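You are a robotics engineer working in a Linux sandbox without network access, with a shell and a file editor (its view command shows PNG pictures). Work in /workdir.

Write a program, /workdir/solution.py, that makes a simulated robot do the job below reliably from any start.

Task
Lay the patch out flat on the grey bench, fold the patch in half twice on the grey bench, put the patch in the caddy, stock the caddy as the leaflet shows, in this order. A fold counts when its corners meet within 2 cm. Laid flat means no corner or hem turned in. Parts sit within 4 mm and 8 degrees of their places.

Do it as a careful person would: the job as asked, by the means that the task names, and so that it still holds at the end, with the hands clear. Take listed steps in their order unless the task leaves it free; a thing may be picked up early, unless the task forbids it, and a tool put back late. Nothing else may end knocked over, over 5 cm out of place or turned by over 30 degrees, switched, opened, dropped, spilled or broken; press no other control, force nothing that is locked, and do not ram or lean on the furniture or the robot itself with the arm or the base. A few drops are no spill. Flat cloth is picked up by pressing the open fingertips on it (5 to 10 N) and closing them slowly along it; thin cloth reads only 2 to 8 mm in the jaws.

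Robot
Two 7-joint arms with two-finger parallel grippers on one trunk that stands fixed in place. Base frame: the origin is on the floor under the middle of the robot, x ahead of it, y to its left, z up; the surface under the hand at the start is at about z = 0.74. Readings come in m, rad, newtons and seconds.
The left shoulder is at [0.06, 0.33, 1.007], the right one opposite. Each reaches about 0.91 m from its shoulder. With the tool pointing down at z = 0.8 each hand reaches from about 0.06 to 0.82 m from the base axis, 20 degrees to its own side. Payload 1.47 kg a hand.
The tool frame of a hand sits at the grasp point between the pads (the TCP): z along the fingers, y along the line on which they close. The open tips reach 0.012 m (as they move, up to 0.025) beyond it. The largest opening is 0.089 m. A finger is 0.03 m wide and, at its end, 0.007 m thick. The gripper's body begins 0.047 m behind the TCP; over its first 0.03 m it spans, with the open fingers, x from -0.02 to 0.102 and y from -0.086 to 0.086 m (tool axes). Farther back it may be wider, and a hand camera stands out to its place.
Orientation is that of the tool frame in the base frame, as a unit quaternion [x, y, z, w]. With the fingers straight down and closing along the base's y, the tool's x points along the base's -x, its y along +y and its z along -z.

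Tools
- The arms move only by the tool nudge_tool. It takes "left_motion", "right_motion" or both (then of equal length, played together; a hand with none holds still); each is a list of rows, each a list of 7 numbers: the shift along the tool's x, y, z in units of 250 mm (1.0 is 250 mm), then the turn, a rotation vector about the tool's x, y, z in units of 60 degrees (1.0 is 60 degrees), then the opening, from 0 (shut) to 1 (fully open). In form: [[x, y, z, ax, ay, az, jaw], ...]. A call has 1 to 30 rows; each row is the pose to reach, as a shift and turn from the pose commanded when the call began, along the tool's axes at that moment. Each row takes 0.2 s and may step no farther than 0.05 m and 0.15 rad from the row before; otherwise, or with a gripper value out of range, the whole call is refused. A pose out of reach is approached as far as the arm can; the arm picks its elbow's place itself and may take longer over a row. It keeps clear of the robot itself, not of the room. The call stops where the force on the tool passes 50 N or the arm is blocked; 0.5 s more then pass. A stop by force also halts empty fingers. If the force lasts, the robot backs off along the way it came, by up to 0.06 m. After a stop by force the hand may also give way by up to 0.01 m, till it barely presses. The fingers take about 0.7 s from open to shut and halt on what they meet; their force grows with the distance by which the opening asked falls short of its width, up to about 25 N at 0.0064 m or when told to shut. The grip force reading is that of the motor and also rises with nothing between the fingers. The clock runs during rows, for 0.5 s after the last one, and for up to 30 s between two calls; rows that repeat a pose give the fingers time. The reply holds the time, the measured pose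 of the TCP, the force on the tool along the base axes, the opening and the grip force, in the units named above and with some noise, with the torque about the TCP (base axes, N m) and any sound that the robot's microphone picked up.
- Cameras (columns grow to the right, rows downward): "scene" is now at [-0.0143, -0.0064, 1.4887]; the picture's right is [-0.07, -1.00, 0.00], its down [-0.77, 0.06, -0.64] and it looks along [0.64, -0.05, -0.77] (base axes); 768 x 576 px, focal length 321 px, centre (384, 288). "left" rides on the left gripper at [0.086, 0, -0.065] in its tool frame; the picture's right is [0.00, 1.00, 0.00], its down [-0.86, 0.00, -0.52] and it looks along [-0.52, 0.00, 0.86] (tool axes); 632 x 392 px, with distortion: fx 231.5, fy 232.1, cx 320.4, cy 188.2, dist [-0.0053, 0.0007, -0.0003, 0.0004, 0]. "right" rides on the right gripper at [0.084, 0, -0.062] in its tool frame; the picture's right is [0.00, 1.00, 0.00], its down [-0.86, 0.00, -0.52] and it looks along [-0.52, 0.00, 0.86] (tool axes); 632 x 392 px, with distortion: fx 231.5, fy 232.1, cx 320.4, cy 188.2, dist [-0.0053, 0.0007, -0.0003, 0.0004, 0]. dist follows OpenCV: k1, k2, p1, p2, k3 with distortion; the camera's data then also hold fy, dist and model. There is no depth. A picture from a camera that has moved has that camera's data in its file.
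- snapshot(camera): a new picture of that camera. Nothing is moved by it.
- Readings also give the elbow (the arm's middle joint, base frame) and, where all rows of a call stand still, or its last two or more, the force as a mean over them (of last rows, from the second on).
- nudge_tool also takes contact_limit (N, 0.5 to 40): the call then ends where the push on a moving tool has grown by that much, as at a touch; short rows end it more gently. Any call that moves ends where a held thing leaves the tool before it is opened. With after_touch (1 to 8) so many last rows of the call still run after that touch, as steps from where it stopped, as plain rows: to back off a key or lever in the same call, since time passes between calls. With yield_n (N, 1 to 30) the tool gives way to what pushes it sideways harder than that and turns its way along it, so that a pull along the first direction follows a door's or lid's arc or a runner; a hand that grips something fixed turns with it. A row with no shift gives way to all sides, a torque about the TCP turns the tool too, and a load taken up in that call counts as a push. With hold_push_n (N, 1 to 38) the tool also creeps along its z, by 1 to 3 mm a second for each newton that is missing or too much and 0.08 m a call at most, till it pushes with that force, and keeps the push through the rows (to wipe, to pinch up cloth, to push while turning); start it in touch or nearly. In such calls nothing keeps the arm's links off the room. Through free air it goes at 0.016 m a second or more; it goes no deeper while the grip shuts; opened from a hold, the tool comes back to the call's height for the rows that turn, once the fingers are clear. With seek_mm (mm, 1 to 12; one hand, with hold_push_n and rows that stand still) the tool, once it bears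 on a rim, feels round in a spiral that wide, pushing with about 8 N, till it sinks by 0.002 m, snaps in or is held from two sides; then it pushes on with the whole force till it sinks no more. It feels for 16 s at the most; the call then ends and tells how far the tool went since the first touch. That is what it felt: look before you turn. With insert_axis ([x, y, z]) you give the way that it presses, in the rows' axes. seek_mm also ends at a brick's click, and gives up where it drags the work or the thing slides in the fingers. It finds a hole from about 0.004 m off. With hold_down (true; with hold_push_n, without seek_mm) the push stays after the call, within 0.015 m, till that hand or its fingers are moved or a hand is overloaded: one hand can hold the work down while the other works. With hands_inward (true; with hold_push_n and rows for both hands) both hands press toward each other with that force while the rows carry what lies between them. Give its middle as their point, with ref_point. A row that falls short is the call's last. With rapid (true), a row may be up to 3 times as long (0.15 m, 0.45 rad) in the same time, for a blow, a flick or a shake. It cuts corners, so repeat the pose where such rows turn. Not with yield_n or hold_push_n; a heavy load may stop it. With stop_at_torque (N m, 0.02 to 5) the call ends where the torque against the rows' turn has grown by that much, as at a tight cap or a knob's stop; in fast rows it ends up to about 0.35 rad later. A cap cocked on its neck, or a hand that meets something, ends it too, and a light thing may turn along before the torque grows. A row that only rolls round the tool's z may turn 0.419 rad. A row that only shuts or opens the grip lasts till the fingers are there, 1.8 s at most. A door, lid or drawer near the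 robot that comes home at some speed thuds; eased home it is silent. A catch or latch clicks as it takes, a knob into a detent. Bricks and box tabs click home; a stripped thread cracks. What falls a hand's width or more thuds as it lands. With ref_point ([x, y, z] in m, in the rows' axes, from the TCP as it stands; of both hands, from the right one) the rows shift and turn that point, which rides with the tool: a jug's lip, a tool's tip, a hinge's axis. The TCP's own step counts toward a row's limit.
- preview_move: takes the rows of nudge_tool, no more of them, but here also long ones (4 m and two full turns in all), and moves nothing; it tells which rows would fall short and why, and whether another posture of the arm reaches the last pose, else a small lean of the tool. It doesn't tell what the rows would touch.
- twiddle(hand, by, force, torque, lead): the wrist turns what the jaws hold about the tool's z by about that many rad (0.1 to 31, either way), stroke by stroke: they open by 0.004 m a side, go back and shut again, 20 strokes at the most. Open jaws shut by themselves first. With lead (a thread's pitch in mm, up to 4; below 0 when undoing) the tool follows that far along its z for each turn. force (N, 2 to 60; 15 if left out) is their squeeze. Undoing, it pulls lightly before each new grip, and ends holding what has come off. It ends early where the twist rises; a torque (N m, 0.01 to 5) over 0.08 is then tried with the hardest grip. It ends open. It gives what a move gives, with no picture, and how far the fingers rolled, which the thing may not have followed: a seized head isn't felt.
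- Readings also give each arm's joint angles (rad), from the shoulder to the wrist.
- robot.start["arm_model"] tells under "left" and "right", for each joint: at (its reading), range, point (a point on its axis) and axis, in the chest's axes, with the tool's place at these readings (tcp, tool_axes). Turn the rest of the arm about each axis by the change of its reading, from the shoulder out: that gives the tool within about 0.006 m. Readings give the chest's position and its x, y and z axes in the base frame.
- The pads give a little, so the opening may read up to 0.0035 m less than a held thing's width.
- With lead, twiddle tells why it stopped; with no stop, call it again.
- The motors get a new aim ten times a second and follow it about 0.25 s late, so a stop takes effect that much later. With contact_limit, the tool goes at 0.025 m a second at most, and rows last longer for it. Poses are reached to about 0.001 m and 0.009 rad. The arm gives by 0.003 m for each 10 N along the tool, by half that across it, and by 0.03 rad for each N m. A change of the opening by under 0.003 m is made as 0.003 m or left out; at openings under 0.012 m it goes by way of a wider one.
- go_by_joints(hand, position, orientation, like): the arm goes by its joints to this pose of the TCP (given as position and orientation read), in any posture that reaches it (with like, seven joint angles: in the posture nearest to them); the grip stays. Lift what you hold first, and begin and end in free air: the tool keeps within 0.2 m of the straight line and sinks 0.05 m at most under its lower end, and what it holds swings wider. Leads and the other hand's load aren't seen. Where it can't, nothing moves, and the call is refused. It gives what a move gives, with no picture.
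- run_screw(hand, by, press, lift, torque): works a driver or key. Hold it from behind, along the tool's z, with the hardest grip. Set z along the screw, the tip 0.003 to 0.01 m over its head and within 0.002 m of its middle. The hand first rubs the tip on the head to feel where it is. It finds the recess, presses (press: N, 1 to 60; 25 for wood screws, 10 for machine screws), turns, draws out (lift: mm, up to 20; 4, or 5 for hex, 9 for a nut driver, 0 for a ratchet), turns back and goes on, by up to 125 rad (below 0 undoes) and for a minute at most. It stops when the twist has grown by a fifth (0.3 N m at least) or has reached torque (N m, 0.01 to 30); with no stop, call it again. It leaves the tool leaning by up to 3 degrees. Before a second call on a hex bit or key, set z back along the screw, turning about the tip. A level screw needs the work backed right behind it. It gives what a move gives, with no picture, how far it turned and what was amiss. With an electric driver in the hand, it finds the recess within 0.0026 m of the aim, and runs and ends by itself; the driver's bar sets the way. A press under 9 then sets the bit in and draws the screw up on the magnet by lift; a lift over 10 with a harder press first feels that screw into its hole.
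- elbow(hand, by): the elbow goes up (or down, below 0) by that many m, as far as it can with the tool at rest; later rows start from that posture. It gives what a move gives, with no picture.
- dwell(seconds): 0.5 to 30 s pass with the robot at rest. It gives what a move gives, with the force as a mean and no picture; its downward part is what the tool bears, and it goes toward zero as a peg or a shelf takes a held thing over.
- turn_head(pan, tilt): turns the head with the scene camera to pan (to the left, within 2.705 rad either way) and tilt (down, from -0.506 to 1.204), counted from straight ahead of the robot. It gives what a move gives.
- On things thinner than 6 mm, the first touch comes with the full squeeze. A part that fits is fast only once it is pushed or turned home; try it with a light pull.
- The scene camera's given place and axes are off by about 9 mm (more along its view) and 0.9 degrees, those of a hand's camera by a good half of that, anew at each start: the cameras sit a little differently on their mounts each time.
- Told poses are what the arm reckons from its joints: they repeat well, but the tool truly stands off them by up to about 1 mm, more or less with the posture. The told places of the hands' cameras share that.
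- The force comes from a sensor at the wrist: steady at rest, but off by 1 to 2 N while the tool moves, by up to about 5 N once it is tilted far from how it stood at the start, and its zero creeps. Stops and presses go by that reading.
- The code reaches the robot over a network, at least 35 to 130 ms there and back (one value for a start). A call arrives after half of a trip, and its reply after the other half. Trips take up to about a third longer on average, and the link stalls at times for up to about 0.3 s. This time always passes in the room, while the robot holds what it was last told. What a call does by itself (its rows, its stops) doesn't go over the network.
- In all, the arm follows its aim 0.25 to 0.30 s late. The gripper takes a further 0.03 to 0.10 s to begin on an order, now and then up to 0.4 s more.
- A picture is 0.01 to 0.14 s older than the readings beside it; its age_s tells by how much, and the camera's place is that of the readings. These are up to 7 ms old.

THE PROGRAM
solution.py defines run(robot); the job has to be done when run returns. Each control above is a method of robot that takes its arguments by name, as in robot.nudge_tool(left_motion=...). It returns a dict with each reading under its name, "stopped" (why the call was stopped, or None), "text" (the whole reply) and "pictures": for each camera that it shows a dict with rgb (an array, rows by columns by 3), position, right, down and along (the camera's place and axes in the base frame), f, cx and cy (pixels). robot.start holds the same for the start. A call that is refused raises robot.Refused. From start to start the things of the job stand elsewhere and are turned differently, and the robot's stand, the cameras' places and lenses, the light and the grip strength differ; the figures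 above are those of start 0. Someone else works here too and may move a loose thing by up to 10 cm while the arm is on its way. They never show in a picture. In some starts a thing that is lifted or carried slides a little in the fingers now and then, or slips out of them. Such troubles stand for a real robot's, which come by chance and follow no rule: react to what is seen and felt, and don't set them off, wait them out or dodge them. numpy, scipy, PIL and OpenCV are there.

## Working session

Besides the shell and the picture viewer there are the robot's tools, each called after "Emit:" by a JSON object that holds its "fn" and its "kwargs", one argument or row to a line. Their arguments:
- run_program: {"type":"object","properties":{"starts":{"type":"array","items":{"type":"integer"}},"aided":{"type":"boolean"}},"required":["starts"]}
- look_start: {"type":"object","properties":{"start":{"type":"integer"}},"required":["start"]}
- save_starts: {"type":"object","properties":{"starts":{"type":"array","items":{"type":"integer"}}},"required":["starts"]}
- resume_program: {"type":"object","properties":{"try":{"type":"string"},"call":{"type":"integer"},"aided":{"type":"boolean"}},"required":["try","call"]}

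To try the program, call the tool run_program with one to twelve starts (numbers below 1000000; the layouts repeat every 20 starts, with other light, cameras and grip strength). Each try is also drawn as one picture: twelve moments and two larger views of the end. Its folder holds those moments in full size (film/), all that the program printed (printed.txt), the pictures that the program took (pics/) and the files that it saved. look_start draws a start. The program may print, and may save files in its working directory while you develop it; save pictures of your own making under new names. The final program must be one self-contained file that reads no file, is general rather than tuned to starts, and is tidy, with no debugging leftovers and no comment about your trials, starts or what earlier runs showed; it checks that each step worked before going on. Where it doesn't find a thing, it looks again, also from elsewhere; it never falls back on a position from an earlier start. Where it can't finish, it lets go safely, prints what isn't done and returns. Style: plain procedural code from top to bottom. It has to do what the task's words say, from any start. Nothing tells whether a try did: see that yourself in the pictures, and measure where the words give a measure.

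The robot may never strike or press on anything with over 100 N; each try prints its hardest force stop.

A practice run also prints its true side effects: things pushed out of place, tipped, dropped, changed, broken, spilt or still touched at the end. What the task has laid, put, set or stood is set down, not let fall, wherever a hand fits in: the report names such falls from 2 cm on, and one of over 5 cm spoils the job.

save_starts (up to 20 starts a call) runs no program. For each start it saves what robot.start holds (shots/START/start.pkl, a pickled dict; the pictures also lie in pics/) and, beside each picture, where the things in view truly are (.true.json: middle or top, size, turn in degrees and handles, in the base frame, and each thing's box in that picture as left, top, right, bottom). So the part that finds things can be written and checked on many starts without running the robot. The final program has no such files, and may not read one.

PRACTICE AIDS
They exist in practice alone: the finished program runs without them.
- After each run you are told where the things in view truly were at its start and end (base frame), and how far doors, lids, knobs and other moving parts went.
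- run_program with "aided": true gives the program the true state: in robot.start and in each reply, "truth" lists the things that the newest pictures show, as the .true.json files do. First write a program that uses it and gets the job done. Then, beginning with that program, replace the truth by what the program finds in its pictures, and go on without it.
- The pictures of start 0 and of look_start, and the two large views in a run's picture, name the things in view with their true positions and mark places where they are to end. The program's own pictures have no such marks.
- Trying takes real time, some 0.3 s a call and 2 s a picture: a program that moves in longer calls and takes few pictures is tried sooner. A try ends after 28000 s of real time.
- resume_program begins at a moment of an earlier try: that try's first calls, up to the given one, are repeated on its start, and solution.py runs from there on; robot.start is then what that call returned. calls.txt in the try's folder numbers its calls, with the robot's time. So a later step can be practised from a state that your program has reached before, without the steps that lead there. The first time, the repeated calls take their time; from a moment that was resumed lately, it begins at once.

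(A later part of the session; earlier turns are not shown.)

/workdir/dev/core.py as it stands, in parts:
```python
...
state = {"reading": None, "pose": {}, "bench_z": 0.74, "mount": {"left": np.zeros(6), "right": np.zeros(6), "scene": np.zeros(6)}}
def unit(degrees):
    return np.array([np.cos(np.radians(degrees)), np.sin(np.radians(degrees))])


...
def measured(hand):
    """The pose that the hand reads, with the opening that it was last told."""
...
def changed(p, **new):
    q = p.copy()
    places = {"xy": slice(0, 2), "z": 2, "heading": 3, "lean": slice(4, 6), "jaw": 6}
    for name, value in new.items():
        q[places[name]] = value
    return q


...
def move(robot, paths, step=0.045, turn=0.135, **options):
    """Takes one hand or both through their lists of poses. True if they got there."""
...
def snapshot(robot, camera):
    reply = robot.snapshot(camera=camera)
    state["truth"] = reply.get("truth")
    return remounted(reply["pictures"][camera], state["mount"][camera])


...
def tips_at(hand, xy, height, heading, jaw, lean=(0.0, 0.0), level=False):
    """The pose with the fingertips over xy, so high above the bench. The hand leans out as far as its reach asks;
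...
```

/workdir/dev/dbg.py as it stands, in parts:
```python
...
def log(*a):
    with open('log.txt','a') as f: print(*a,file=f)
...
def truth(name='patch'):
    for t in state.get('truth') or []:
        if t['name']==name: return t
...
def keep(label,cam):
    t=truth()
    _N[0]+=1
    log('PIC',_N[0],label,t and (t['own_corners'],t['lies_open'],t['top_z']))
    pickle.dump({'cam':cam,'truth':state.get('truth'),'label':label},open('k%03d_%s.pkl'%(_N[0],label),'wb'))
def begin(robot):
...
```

View /tmp/m.png

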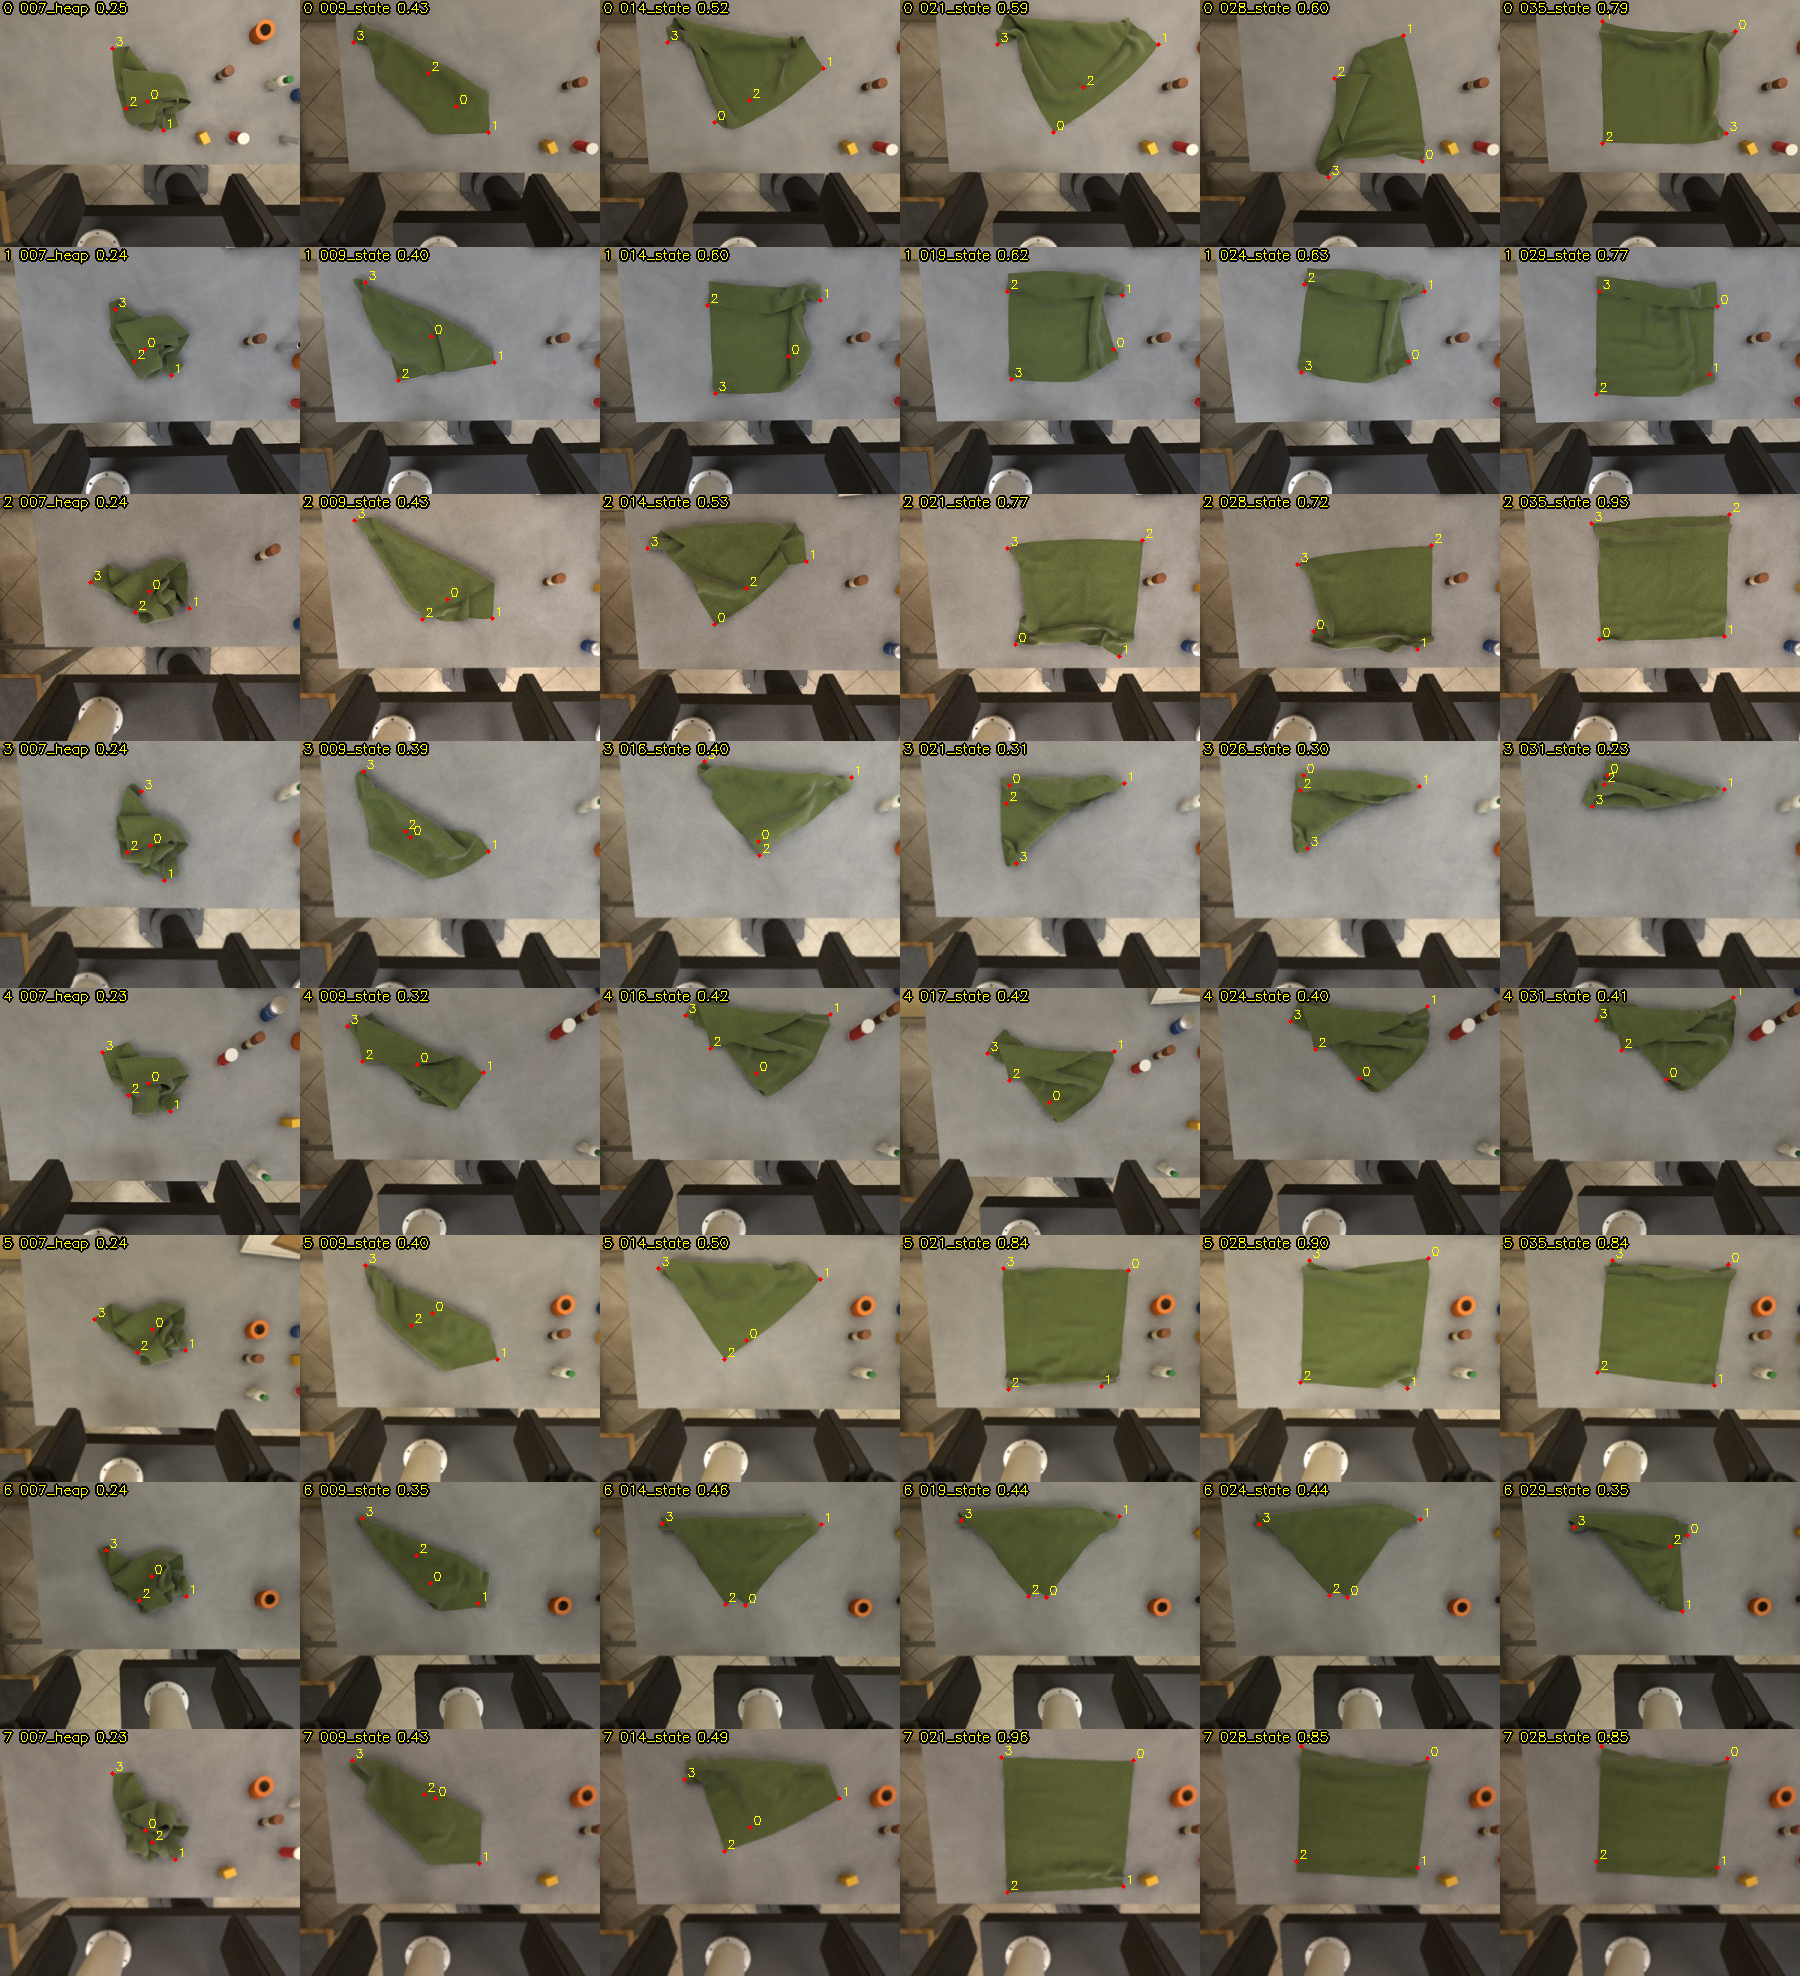

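```bash
cd /workdir && ls runs/008_start7/k0[12]* runs/008_start5/k0[12]* | xargs -n1 basename | tr '\n' ' '; python3 dev/km.py /tmp/m.png 4 1.25 crop=140,60,500,340 runs/008_start7/k01[5-9]* runs/008_start7/k02[0-8]* runs/008_start5/k01[79]* runs/008_start5/k02[0167]* runs/008_start5/k028*; sed -n '/PIC 14/,/PIC 28/p' runs/008_start7/log.txt | cut -c1-330 | sed 's/q\[[^]]*\]//g'
```

```text
k010_pinch.pkl k011_pinch.pkl k012_hang.pkl k013_laid.pkl k014_state.pkl k015_pinch.pkl k016_pinch.pkl k017_hang.pkl k018_laid.pkl k019_open.pkl k020_open.pkl k021_state.pkl k022_pinch.pkl k023_pinch.pkl k024_hang.pkl k025_laid.pkl k026_open.pkl k027_open.pkl k028_state.pkl k029_pinch.pkl k010_pinch.pkl k011_pinch.pkl k012_hang.pkl k013_laid.pkl k014_state.pkl k015_pinch.pkl k016_pinch.pkl k017_hang.pkl k018_laid.pkl k019_open.pkl k020_open.pkl k021_state.pkl k022_pinch.pkl k023_pinch.pkl k024_hang.pkl k025_laid.pkl k026_open.pkl k027_open.pkl k028_state.pkl PIC 14 state ([[0.418, 0.266, 0.741], [0.488, 0.047, 0.741], [0.359, 0.333, 0.741], [0.533, 0.427, 0.741]], 0.49, 0.78)
flat? area 0.0506 [0.23  0.338 0.23  0.338] [0.031 0.029 0.113 0.012]
  edge [0.4   0.307] [0.542 0.356] len 0.192 88 90 bulge 0.001 lean 10.0 cost 7.6 unlike 5.6
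  edge [0.437 0.214] [0.547 0.387] len 0.249 174 90 bulge 0.097 lean 0.0 cost 20.9 unlike 20.4
  edge [0.509 0.085] [0.403 0.323] len 0.305 94 88 bulge 0.013 lean 0.0 cost 2.6 unlike 2.2
  edge [0.508 0.087] [0.446 0.206] len 0.179 94 174 bulge 0.004 lean 0.0 cost 12.9 unlike 12.4
  edge [0.551 0.111] [0.437 0.216] len 0.199 120 174 bulge 0.076 lean 0.0 cost 23.0 unlike 22.2
  edge [0.488 0.074] [0.547 0.379] len 0.353 94 66 bulge 0.062 lean 0.0 cost 12.4 unlike 12.3
  edge [0.525 0.115] [0.533 0.373] len 0.302 120 66 bulge 0.005 lean 0.0 cost 4.3 unlike 4.3
  edge [0.526 0.113] [0.55 0.4 ] len 0.331 120 44 bulge 0.013 lean 0.0 cost 8.3 unlike 8.2
  edge [0.397 0.305] [0.563 0.383] len 0.227 88 44 bulge 0.015 lean 10.0 cost 10.7 unlike 8.8
  90.3 (  300)  l [0.403, 0.3243, 0.8503] [114.0, -0.0, 0.0] F[0.5, 0.3, -0.1] w0.0576 g0.0  r [0.5092, 0.0843, 0.8503] [114.0, 0.0, 0.0] F[-0.1, 0.1, 0.3] w0.0563 g0.2 
  91.8 (  304)  l [0.4033, 0.3235, 0.7651] [114.0, 0.0, 0.0] F[0.2, 0.3, -0.1] w0.0576 g0.1  r [0.5086, 0.0848, 0.7657] [114.0, -0.0, 0.0] F[0.1, 0.1, -0.2] w0.0563 g0.0 
  94.6 (  325)  l [0.4047, 0.3231, 0.7665] [114.0, 0.0, 0.0] F[0.4, -0.1, 6.9] w0.0083 g28.2  r [0.5103, 0.0863, 0.7667] [114.0, 0.0, 0.0] F[0.3, 0.0, 7.7] w0.0024 g27.7 
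PIC 15 pinch ([[0.421, 0.27, 0.753], [0.51, 0.057, 0.741], [0.382, 0.343, 0.741], [0.539, 0.426, 0.741]], 0.42, 0.778)
PIC 16 pinch ([[0.421, 0.27, 0.753], [0.51, 0.057, 0.741], [0.382, 0.343, 0.741], [0.539, 0.426, 0.741]], 0.42, 0.778)
  95.7 (  337)  l [0.4028, 0.3235, 0.7933] [114.0, 0.0, -0.0] F[0.5, 0.0, 0.2] w0.0077 g26.0  r [0.5073, 0.0836, 0.7899] [114.0, -0.0, -0.0] F[-0.5, 0.1, -0.6] w0.0024 g28.2 
  99.3 (  367)  l [0.6055, 0.3625, 1.0589] [90.0, 0.0, -0.0] F[0.2, 0.1, -0.3] w0.0072 g25.6  r [0.601, 0.1004, 1.0645] [90.0, 10.0, 7.0] F[-0.1, 0.3, -0.4] w0.0024 g27.7 
PIC 17 hang ([[0.602, 0.075, 0.769], [0.603, 0.077, 1.027], [0.595, 0.389, 1.028], [0.631, 0.372, 0.759]], 0.12, 1.056)
 103.9 (  403)  l [0.3056, 0.3647, 0.7736] [90.0, 0.0, 0.0] F[0.3, -0.2, 0.0] w0.0072 g26.1  r [0.3064, 0.1014, 0.7722] [90.0, -0.0, 0.0] F[0.1, 0.0, 0.0] w0.0024 g27.8 
PIC 18 laid ([[0.572, 0.068, 0.741], [0.296, 0.075, 0.742], [0.294, 0.39, 0.744], [0.581, 0.382, 0.742]], 0.85, 0.769)
 106.9 (  419)  l [0.2733, 0.364, 0.7605] [90.0, 0.0, 0.0] F[-0.1, -0.1, 4.2] w0.0664 g0.8  r [0.2734, 0.1015, 0.7701] [90.0, -0.0, -0.0] F[-0.1, 0.3, -0.4] w0.0664 g0.0 
PIC 19 open ([[0.573, 0.069, 0.741], [0.274, 0.073, 0.741], [0.247, 0.383, 0.741], [0.579, 0.383, 0.742]], 0.95, 0.763)
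PIC 20 open ([[0.573, 0.069, 0.741], [0.273, 0.073, 0.741], [0.247, 0.383, 0.741], [0.579, 0.383, 0.742]], 0.95, 0.763)
 108.5 (  426)  l [0.2728, 0.364, 0.9385] [90.0, 0.0, 0.0] F[0.2, 0.6, 0.0] w0.0659 g0.0  r [0.2735, 0.1019, 0.94] [90.0, 0.0, 0.0] F[0.0, 0.4, -0.1] w0.0664 g0.0 
 110.5 (  428)  r [0.321, -0.1705, 1.0203] [45.0, -0.0, 0.0] F[-0.1, -0.2, -0.3] w0.0605 g0.2 
 114.6 (  434)  l [0.3253, 0.2707, 1.1076] [0.0, 22.0, 0.0] F[0.3, 0.2, 0.0] w0.0888 g0.0 
PIC 21 state ([[0.573, 0.069, 0.741], [0.264, 0.072, 0.742], [0.247, 0.383, 0.741], [0.579, 0.383, 0.742]], 0.96, 0.76)
flat? area 0.0976 [0.312 0.33  0.312 0.33 ] [0.021 0.008 0.004 0.007]
  edge [0.301 0.101] [0.288 0.359] len 0.303 97 86 bulge 0.005 lean 0.0 cost 1.5 unlike 1.4
  edge [0.535 0.096] [0.54  0.358] len 0.306 88 89 bulge 0.005 lean 0.0 cost 1.2 unlike 1.2
 119.0 (  441)  l [0.5408, 0.3591, 0.8505] [89.0, 0.0, -0.0] F[0.0, -0.2, 0.3] w0.0557 g0.0  r [0.5349, 0.097, 0.8511] [89.0, 0.0, 0.0] F[0.1, 0.3, -0.5] w0.0576 g0.0 
 120.5 (  445)  l [0.5408, 0.3572, 0.766] [89.0, 0.0, -0.0] F[0.3, 0.2, -0.3] w0.0557 g0.0  r [0.5354, 0.0967, 0.7657] [89.0, -0.0, 0.0] F[0.2, 0.4, -0.2] w0.0576 g0.0 
 123.3 (  460)  l [0.5425, 0.3576, 0.7663] [89.0, 0.0, 0.0] F[0.2, -0.1, 7.3] w0.0091 g27.6  r [0.5374, 0.0985, 0.7664] [89.0, 0.0, 0.0] F[1.4, 0.4, 6.4] w0.004 g5.0 
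PIC 22 pinch ([[0.553, 0.071, 0.741], [0.261, 0.08, 0.747], [0.271, 0.394, 0.741], [0.56, 0.384, 0.742]], 0.89, 0.76)
PIC 23 pinch ([[0.553, 0.071, 0.741], [0.261, 0.08, 0.747], [0.271, 0.394, 0.741], [0.56, 0.384, 0.742]], 0.89, 0.76)
 125.0 (  472)  l [0.5404, 0.3571, 0.7926] [89.0, 0.0, 0.0] F[0.2, -0.3, 0.1] w0.0088 g27.1  r [0.5351, 0.0972, 0.7901] [89.0, -0.0, 0.0] F[0.3, 0.3, -0.2] w0.0024 g28.1 
 128.0 (  491)  l [0.2506, 0.3657, 1.0582] [90.0, -0.0, -0.0] F[0.0, 0.1, -0.2] w0.0088 g26.7  r [0.2497, 0.1019, 1.0586] [90.0, -0.0, 0.0] F[0.0, 0.4, 0.1] w0.0024 g27.7 
PIC 24 hang ([[0.257, 0.076, 1.019], [0.243, 0.094, 0.741], [0.226, 0.408, 0.759], [0.269, 0.39, 1.029]], 0.12, 1.052)
 132.5 (  521)  l [0.5495, 0.3648, 0.7742] [90.0, -0.0, -0.0] F[-0.1, -0.1, 0.1] w0.0088 g26.6  r [0.5499, 0.1029, 0.7741] [90.0, 0.0, -0.0] F[0.1, 0.3, 0.0] w0.0024 g27.9 
PIC 25 laid ([[0.564, 0.078, 0.741], [0.318, 0.091, 0.741], [0.332, 0.406, 0.741], [0.568, 0.389, 0.746]], 0.8, 0.768)
 135.5 (  537)  l [0.5836, 0.3644, 0.7607] [90.0, -0.0, 0.0] F[-0.2, 0.1, 4.1] w0.0672 g1.8  r [0.5834, 0.1035, 0.7714] [90.0, 0.0, -0.0] F[0.0, 0.0, -0.3] w0.0656 g0.2 
PIC 26 open ([[0.58, 0.082, 0.741], [0.318, 0.091, 0.741], [0.332, 0.406, 0.741], [0.604, 0.382, 0.741]], 0.85, 0.767)
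PIC 27 open ([[0.58, 0.082, 0.741], [0.318, 0.091, 0.741], [0.332, 0.406, 0.741], [0.604, 0.382, 0.741]], 0.85, 0.767)
 138.0 (  544)  l [0.5825, 0.3648, 0.9372] [90.0, 0.0, 0.0] F[0.1, 0.2, 0.2] w0.0669 g0.1  r [0.583, 0.1028, 0.9393] [90.0, 0.0, -0.0] F[0.0, 0.0, -0.1] w0.0656 g0.0 
 141.2 (  548)  r [0.3199, -0.1703, 1.0197] [45.0, -0.0, 0.0] F[-0.1, 0.1, -0.3] w0.0595 g0.0 
 145.3 (  553)  l [0.3253, 0.2712, 1.1082] [0.0, 22.0, -0.0] F[0.2, 0.2, -0.1] w0.0888 g0.0 
PIC 28 state ([[0.58, 0.082, 0.741], [0.318, 0.091, 0.741], [0.332, 0.406, 0.741], [0.604, 0.382, 0.742]], 0.85, 0.767)
```

View /tmp/m.png

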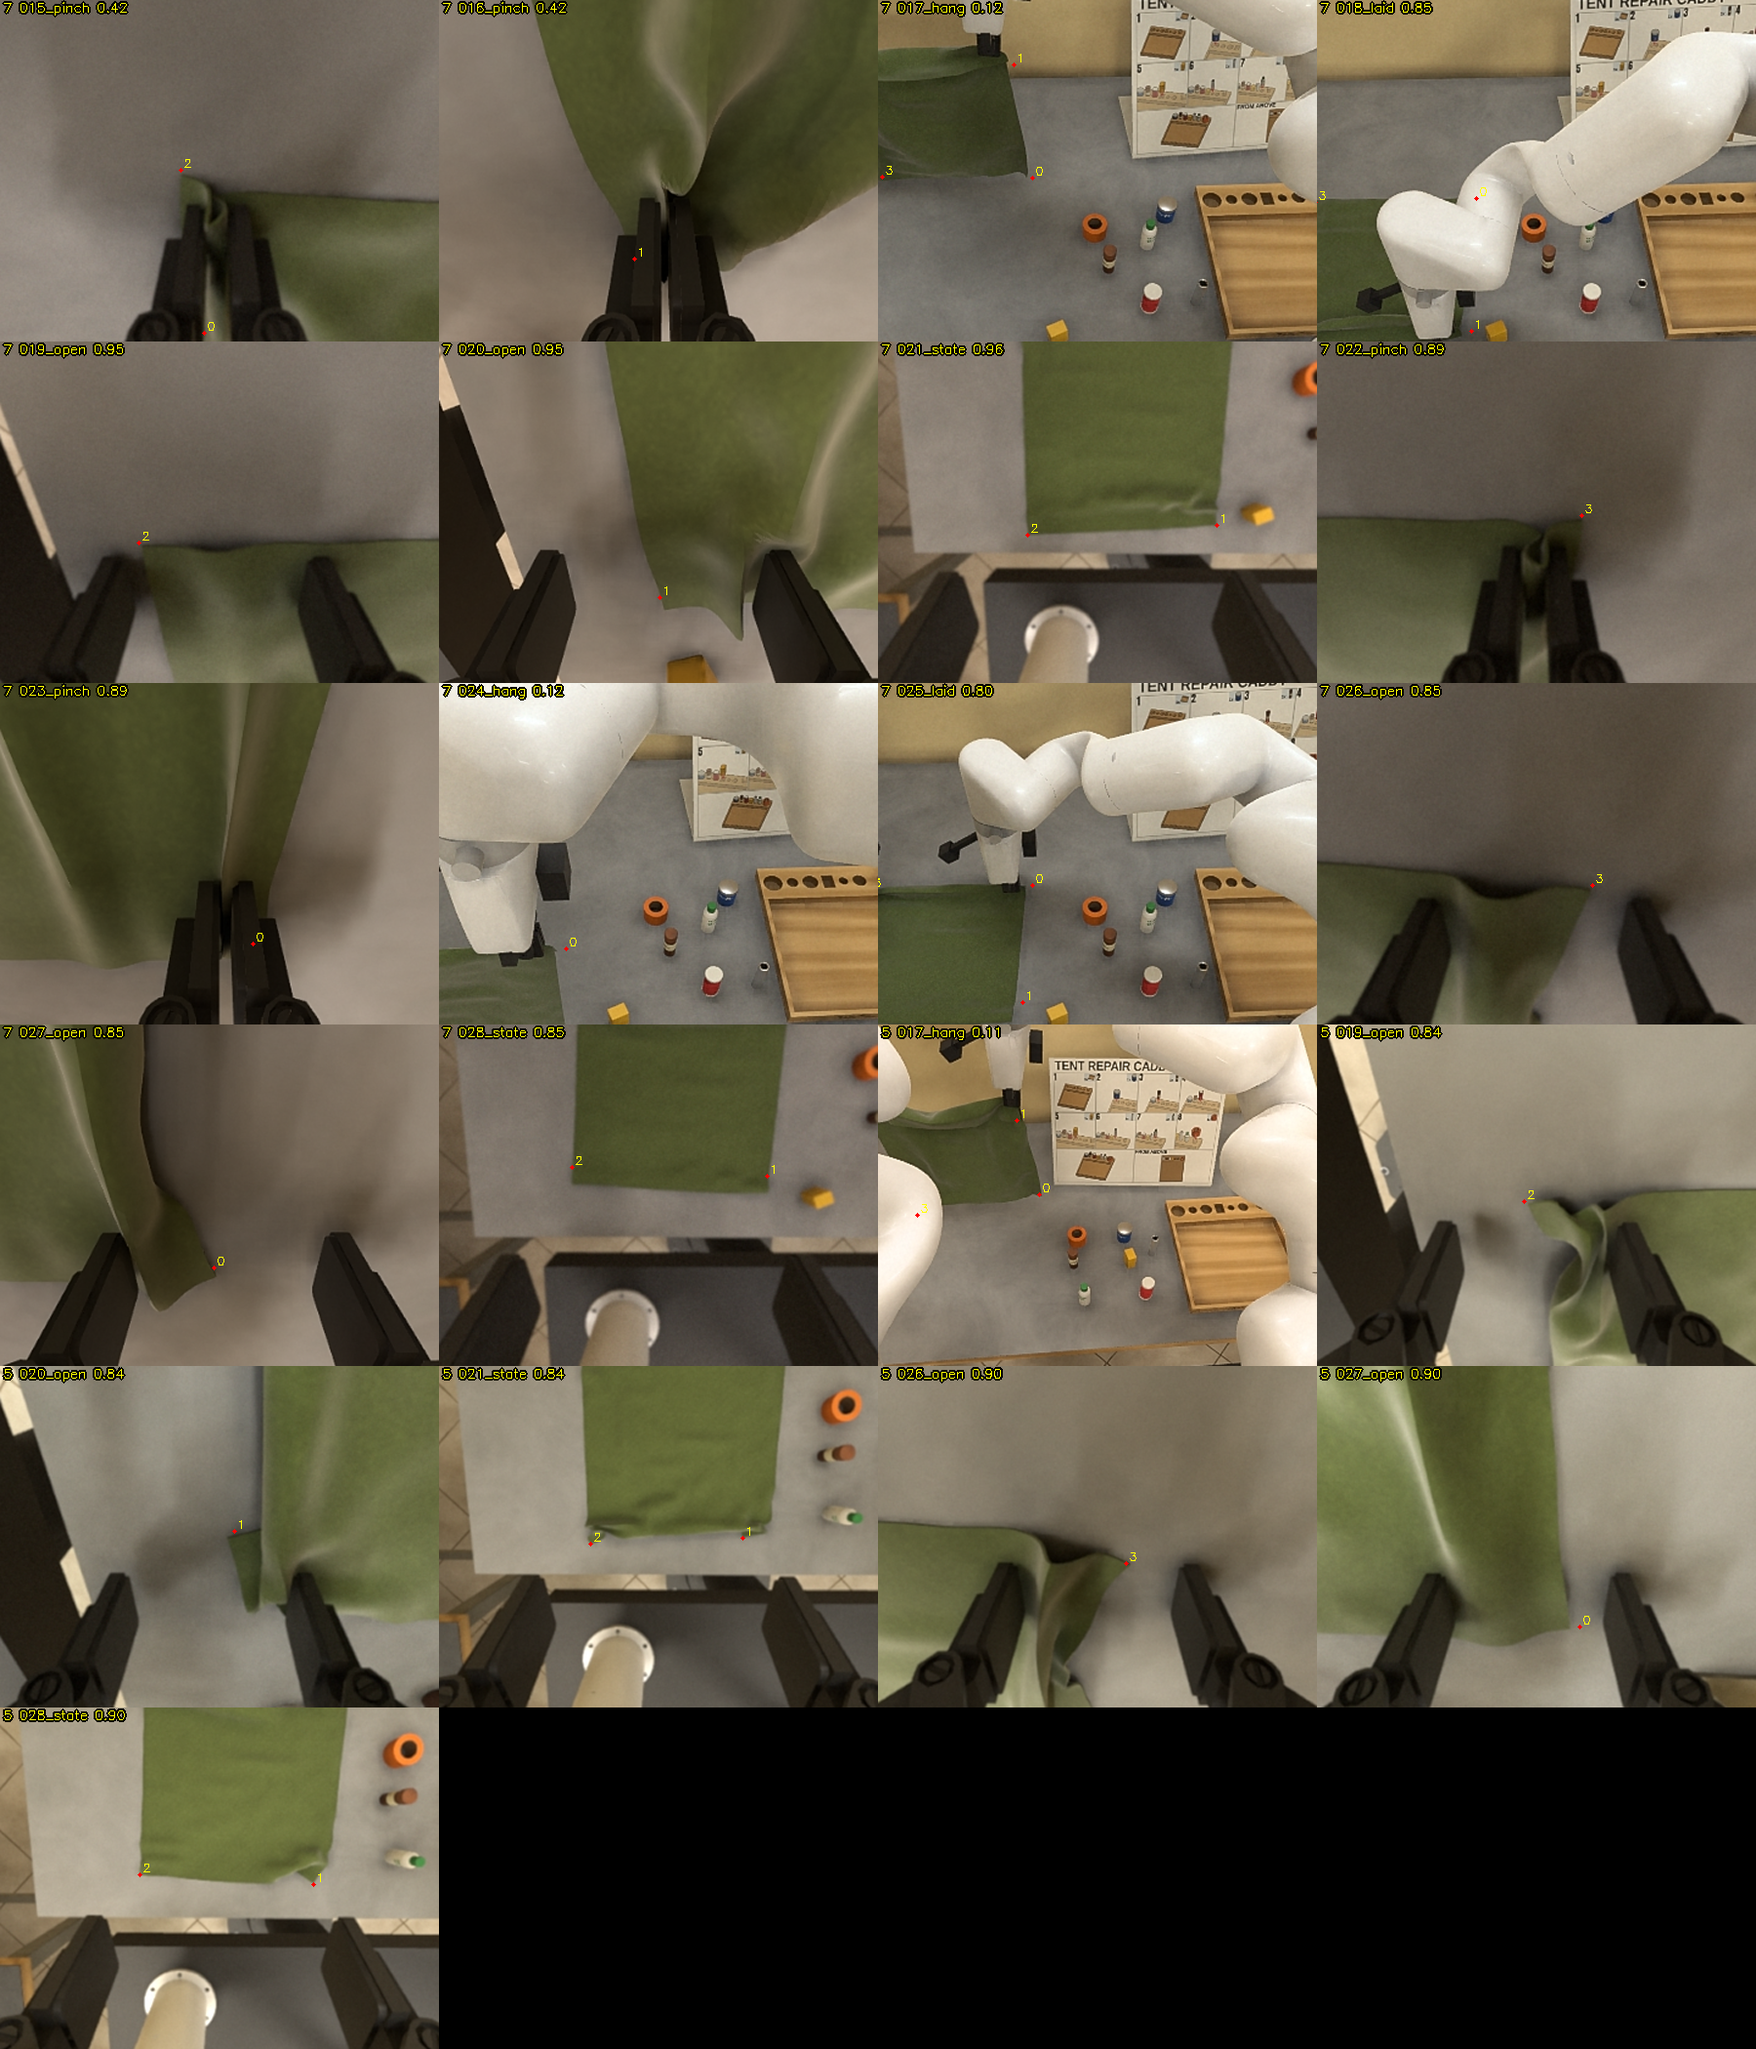

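```bash
cd /workdir && grep -n '' runs/008_start7/calls.txt | sed -n '50,62p' | cut -c1-160
```

```text
50:50 99.4 s snapshot
51:51 103.9 s nudge_tool
52:52 104.0 s snapshot
53:53 106.9 s nudge_tool
54:54 107.0 s snapshot
55:55 107.0 s snapshot
56:56 108.5 s nudge_tool
57:57 110.5 s nudge_tool
58:58 114.6 s nudge_tool
59:59 114.7 s snapshot
60:60 119.0 s nudge_tool
61:61 120.5 s nudge_tool
62:62 123.3 s nudge_tool
```

```bash
cd /workdir && cat > dev/exp5.py <<'E'

def corners(robot):
    snapshot(robot,'left'); return np.array(truth()['own_corners'])[:,:2]
def run(robot):
    begin(robot)
    for h in ('left','right'): state['pose'][h][6]=0.06
    state['reading']=robot.dwell(seconds=0.5)
    for jaw,mode in [(0.024,'along'),(0.024,'perp'),(0.032,'along'),(0.032,'perp'),(0.032,'diag'),(0.04,'along'),(0.04,'perp'),(0.04,'diag')]:
        c=corners(robot)[3]
        if mode=='along': xy,heading=c-[0.012,jaw/2+0.009],0
        elif mode=='perp': xy,heading=c-[jaw/2+0.009,0.014],90
        else: xy,heading=c-unit(45)*(jaw/2+0.018),-45
        log('TRIAL',jaw,mode,c)
        move(robot,{'left':[tips_at('left',xy,h,heading,jaw) for h in (0.12,0.03,0.006)]})
        p=measured('left')
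        move(robot,{'left':[p,p]},hold_push_n=7)
        p=measured('left')
        move(robot,{'left':[changed(p, jaw=jaw * max(1 - k / 6, 0), heading=p[3] + 0.3 * (k % 2)) for k in range(1, 10)]},hold_push_n=7)
        keep('p%d%s'%(1000*jaw,mode),snapshot(robot,'left'))
        p=measured('left')
        move(robot,{'left':[changed(p,z=p[2]+0.07,xy=p[:2]-[0.01,0.01])]})
        keep('up',snapshot(robot,'left'))
        move(robot,{'left':[changed(p,z=p[2]+0.003,xy=p[:2]+[0.012,0.012])]})
        move(robot,{'left':[changed(measured('left'),jaw=0.05)]})
        move(robot,{'left':[changed(measured('left'),z=0.86)]})
        keep('rel',snapshot(robot,'left'))
E
cat dev/core.py dev/calib.py dev/cloth.py dev/dbg.py dev/exp5.py > solution.py
```

```text
(no output)
```

Emit:
{"fn": "resume_program", "kwargs": {
  "try": "runs/008_start7",
  "call": 58,
  "aided": true
}}

```text
start 7: the program ran to its end; ended at 218 s after 89 calls; force stops 0; side effects: none; picture: runs/009_start7/film.png
truly, at the start (base frame, m): patch middle [0.401, 0.213, 0.762], its own corners [[0.393, 0.223, 0.741], [0.321, 0.15, 0.772], [0.363, 0.206, 0.804], [0.527, 0.302, 0.742]], 23% lying open; grey bench top [0.575, -0.05, 0.74], turned -90.0 degrees; caddy top [0.393, -0.38, 0.746], turned -90.0 degrees; eyelet tin middle [0.521, -0.182, 0.76], turned 57.0 degrees; needle case middle [0.413, -0.069, 0.771], turned -149.0 degrees; twine spool middle [0.338, -0.131, 0.768], turned 158.0 degrees; beeswax block middle [0.289, 0.02, 0.761], turned 22.0 degrees; pole splint middle [0.343, -0.209, 0.773], turned -75.0 degrees; seam sealer bottle middle [0.46, -0.141, 0.775], turned 117.0 degrees; patch tape roll middle [0.49, -0.049, 0.755], turned -45.0 degrees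; caddy middle [0.425, -0.38, 0.762], turned -90.0 degrees; leaflet middle [0.778, -0.34, 0.873], turned -86.0 degrees
truly, at the end (base frame, m): patch middle [0.528, 0.333, 0.742], its own corners [[0.694, 0.18, 0.741], [0.368, 0.173, 0.746], [0.36, 0.488, 0.741], [0.683, 0.479, 0.741]], 96% lying open; grey bench top [0.575, -0.05, 0.74], turned -90.0 degrees; caddy top [0.393, -0.38, 0.746], turned -90.0 degrees; eyelet tin middle [0.521, -0.182, 0.76], turned 57.0 degrees; needle case middle [0.413, -0.069, 0.771], turned -149.0 degrees; twine spool middle [0.338, -0.131, 0.768], turned 158.0 degrees; beeswax block middle [0.289, 0.02, 0.761], turned 22.0 degrees; pole splint middle [0.343, -0.209, 0.773], turned -75.0 degrees; seam sealer bottle middle [0.46, -0.141, 0.775], turned 117.0 degrees; patch tape roll middle [0.49, -0.049, 0.755], turned -45.0 degrees; caddy middle [0.425, -0.38, 0.762], turned -90.0 degrees
```

```bash
cd /workdir && python3 dev/km.py /tmp/m.png 6 0.95 crop=170,70,470,340 runs/009_start7/k*; cut -c1-200 runs/009_start7/log.txt | sed 's/q\[[^]]*\]*//g' | awk '/TRIAL/{print; n=0} {n++} n==3||n==4||n==6||n==7||n==11{print}'
```

```text
TRIAL 0.024 along [0.579 0.383]
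 119.7 (  356)  l [0.569, 0.3621, 0.7663] [0.0, 0.0, 0.0] F[-0.2, 0.1, 2.8] w0.0243 g0.1 
 122.2 (  366)  l [0.57, 0.3622, 0.7656] [0.0, 1.0, 0.0] F[0.3, -0.7, 6.9] w0.0 g4.3 
 123.5 (  373)  l [0.5585, 0.3527, 0.8313] [0.0, 0.0, 0.0] F[0.2, 0.0, -0.2] w0.0 g3.7 
PIC 2 up ([[0.589, 0.082, 0.741], [0.263, 0.075, 0.746], [0.256, 0.39, 0.741], [0.58, 0.39, 0.742]], 0.97, 0.751)
PIC 3 rel ([[0.589, 0.082, 0.741], [0.263, 0.075, 0.746], [0.256, 0.39, 0.741], [0.58, 0.391, 0.742]], 0.97, 0.751)
TRIAL 0.024 perp [0.58  0.391]
 132.1 (  395)  l [0.5596, 0.3773, 0.7663] [90.0, -0.0, -0.0] F[-0.2, -0.2, 3.7] w0.0237 g0.5 
 134.6 (  404)  l [0.5603, 0.3778, 0.7656] [90.0, 0.0, 0.0] F[-0.1, -0.8, 6.5] w0.0 g0.7 
 135.7 (  410)  l [0.5487, 0.3675, 0.8315] [90.0, 0.0, -0.0] F[0.5, 0.1, 0.3] w0.0 g0.0 
PIC 5 up ([[0.589, 0.081, 0.741], [0.262, 0.079, 0.746], [0.261, 0.394, 0.741], [0.587, 0.391, 0.741]], 0.98, 0.751)
PIC 6 rel ([[0.589, 0.081, 0.741], [0.262, 0.079, 0.746], [0.261, 0.394, 0.741], [0.587, 0.391, 0.741]], 0.98, 0.751)
TRIAL 0.032 along [0.587 0.391]
 144.3 (  430)  l [0.5759, 0.3668, 0.7659] [0.0, -0.0, 0.0] F[-0.6, 0.0, 5.5] w0.0323 g0.1 
 146.8 (  441)  l [0.5762, 0.3659, 0.7657] [0.0, 0.0, 0.0] F[-0.3, -0.4, 7.2] w0.0024 g26.8 
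 147.9 (  448)  l [0.5658, 0.3555, 0.8323] [0.0, 0.0, 0.0] F[0.2, 0.0, 0.0] w0.0024 g27.0 
PIC 8 up ([[0.6, 0.096, 0.741], [0.269, 0.08, 0.747], [0.26, 0.395, 0.741], [0.579, 0.362, 0.796]], 0.93, 0.82)
PIC 9 rel ([[0.608, 0.102, 0.741], [0.281, 0.088, 0.747], [0.266, 0.402, 0.741], [0.599, 0.409, 0.741]], 0.98, 0.75)
TRIAL 0.032 perp [0.599 0.409]
 157.2 (  471)  l [0.5744, 0.3952, 0.7662] [90.0, 0.0, -0.0] F[-0.4, -0.1, 4.5] w0.0296 g0.2 
 159.6 (  481)  l [0.5749, 0.3954, 0.7659] [90.0, 0.0, 0.0] F[-0.9, -0.1, 7.2] w0.0024 g11.6 
 161.1 (  488)  l [0.5634, 0.3849, 0.8315] [90.0, 0.0, -0.0] F[0.1, 0.0, -0.2] w0.0024 g12.2 
PIC 11 up ([[0.616, 0.11, 0.741], [0.286, 0.099, 0.747], [0.283, 0.415, 0.741], [0.575, 0.402, 0.793]], 0.94, 0.814)
PIC 12 rel ([[0.625, 0.119, 0.741], [0.297, 0.111, 0.747], [0.292, 0.426, 0.741], [0.615, 0.428, 0.741]], 0.96, 0.75)
TRIAL 0.032 diag [0.615 0.428]
 171.6 (  516)  l [0.5916, 0.4049, 0.7663] [-45.0, 0.0, 0.0] F[-0.7, 0.0, 4.3] w0.0307 g0.5 
 174.1 (  525)  l [0.5921, 0.4053, 0.7659] [-45.0, 0.0, -0.0] F[0.7, 0.2, 6.2] w0.0045 g3.9 
 175.8 (  534)  l [0.58, 0.3944, 0.8315] [-45.0, 0.0, -0.0] F[0.4, 0.1, -0.3] w0.0024 g28.1 
PIC 14 up ([[0.631, 0.123, 0.741], [0.303, 0.119, 0.746], [0.3, 0.433, 0.741], [0.594, 0.4, 0.791]], 0.93, 0.816)
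PIC 15 rel ([[0.637, 0.129, 0.741], [0.312, 0.127, 0.746], [0.307, 0.441, 0.741], [0.632, 0.44, 0.742]], 0.98, 0.75)
TRIAL 0.04 along [0.632 0.44 ]
 183.4 (  555)  l [0.6211, 0.4126, 0.7654] [0.0, 0.0, 0.0] F[-0.6, -0.1, 3.6] w0.0392 g0.6 
 185.8 (  566)  l [0.6221, 0.4125, 0.7662] [0.0, 1.0, 0.0] F[0.3, 0.2, 7.5] w0.0077 g17.3 
 187.2 (  572)  l [0.6115, 0.4021, 0.8311] [0.0, 0.0, 0.0] F[0.2, 0.0, -0.2] w0.0064 g14.5 
PIC 17 up ([[0.654, 0.149, 0.741], [0.326, 0.13, 0.747], [0.31, 0.444, 0.741], [0.627, 0.408, 0.794]], 0.93, 0.818)
PIC 18 rel ([[0.669, 0.161, 0.741], [0.341, 0.137, 0.747], [0.322, 0.452, 0.741], [0.65, 0.459, 0.744]], 0.97, 0.752)
TRIAL 0.04 perp [0.65  0.459]
 196.5 (  597)  l [0.6217, 0.4456, 0.7653] [90.0, -0.0, 0.0] F[-0.8, -0.5, 4.8] w0.0384 g0.0 
 199.0 (  606)  l [0.6231, 0.4458, 0.7659] [90.0, 0.0, 0.0] F[0.8, -0.3, 6.7] w0.0024 g27.0 
 200.3 (  613)  l [0.6115, 0.4346, 0.8306] [90.0, -0.0, 0.0] F[0.3, 0.4, -0.3] w0.0024 g26.6 
PIC 20 up ([[0.67, 0.158, 0.741], [0.341, 0.146, 0.746], [0.334, 0.461, 0.741], [0.618, 0.45, 0.794]], 0.93, 0.819)
PIC 21 rel ([[0.675, 0.162, 0.741], [0.347, 0.155, 0.746], [0.34, 0.469, 0.741], [0.666, 0.473, 0.741]], 0.98, 0.753)
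TRIAL 0.04 diag [0.666 0.473]
 210.2 (  638)  l [0.6398, 0.4464, 0.7648] [-45.0, 0.0, 0.0] F[-0.9, -0.4, 4.5] w0.0413 g0.4 
 212.7 (  648)  l [0.6411, 0.4465, 0.766] [-45.0, 1.0, -0.0] F[1.0, 0.8, 6.6] w0.0024 g28.5 
 214.0 (  655)  l [0.63, 0.4357, 0.8311] [-45.0, 0.0, -0.0] F[0.0, 0.4, 0.0] w0.0029 g27.8 
PIC 23 up ([[0.686, 0.174, 0.741], [0.359, 0.167, 0.746], [0.354, 0.482, 0.741], [0.642, 0.442, 0.79]], 0.92, 0.816)
PIC 24 rel ([[0.694, 0.18, 0.741], [0.368, 0.173, 0.746], [0.36, 0.488, 0.741], [0.683, 0.479, 0.741]], 0.96, 0.753)
```

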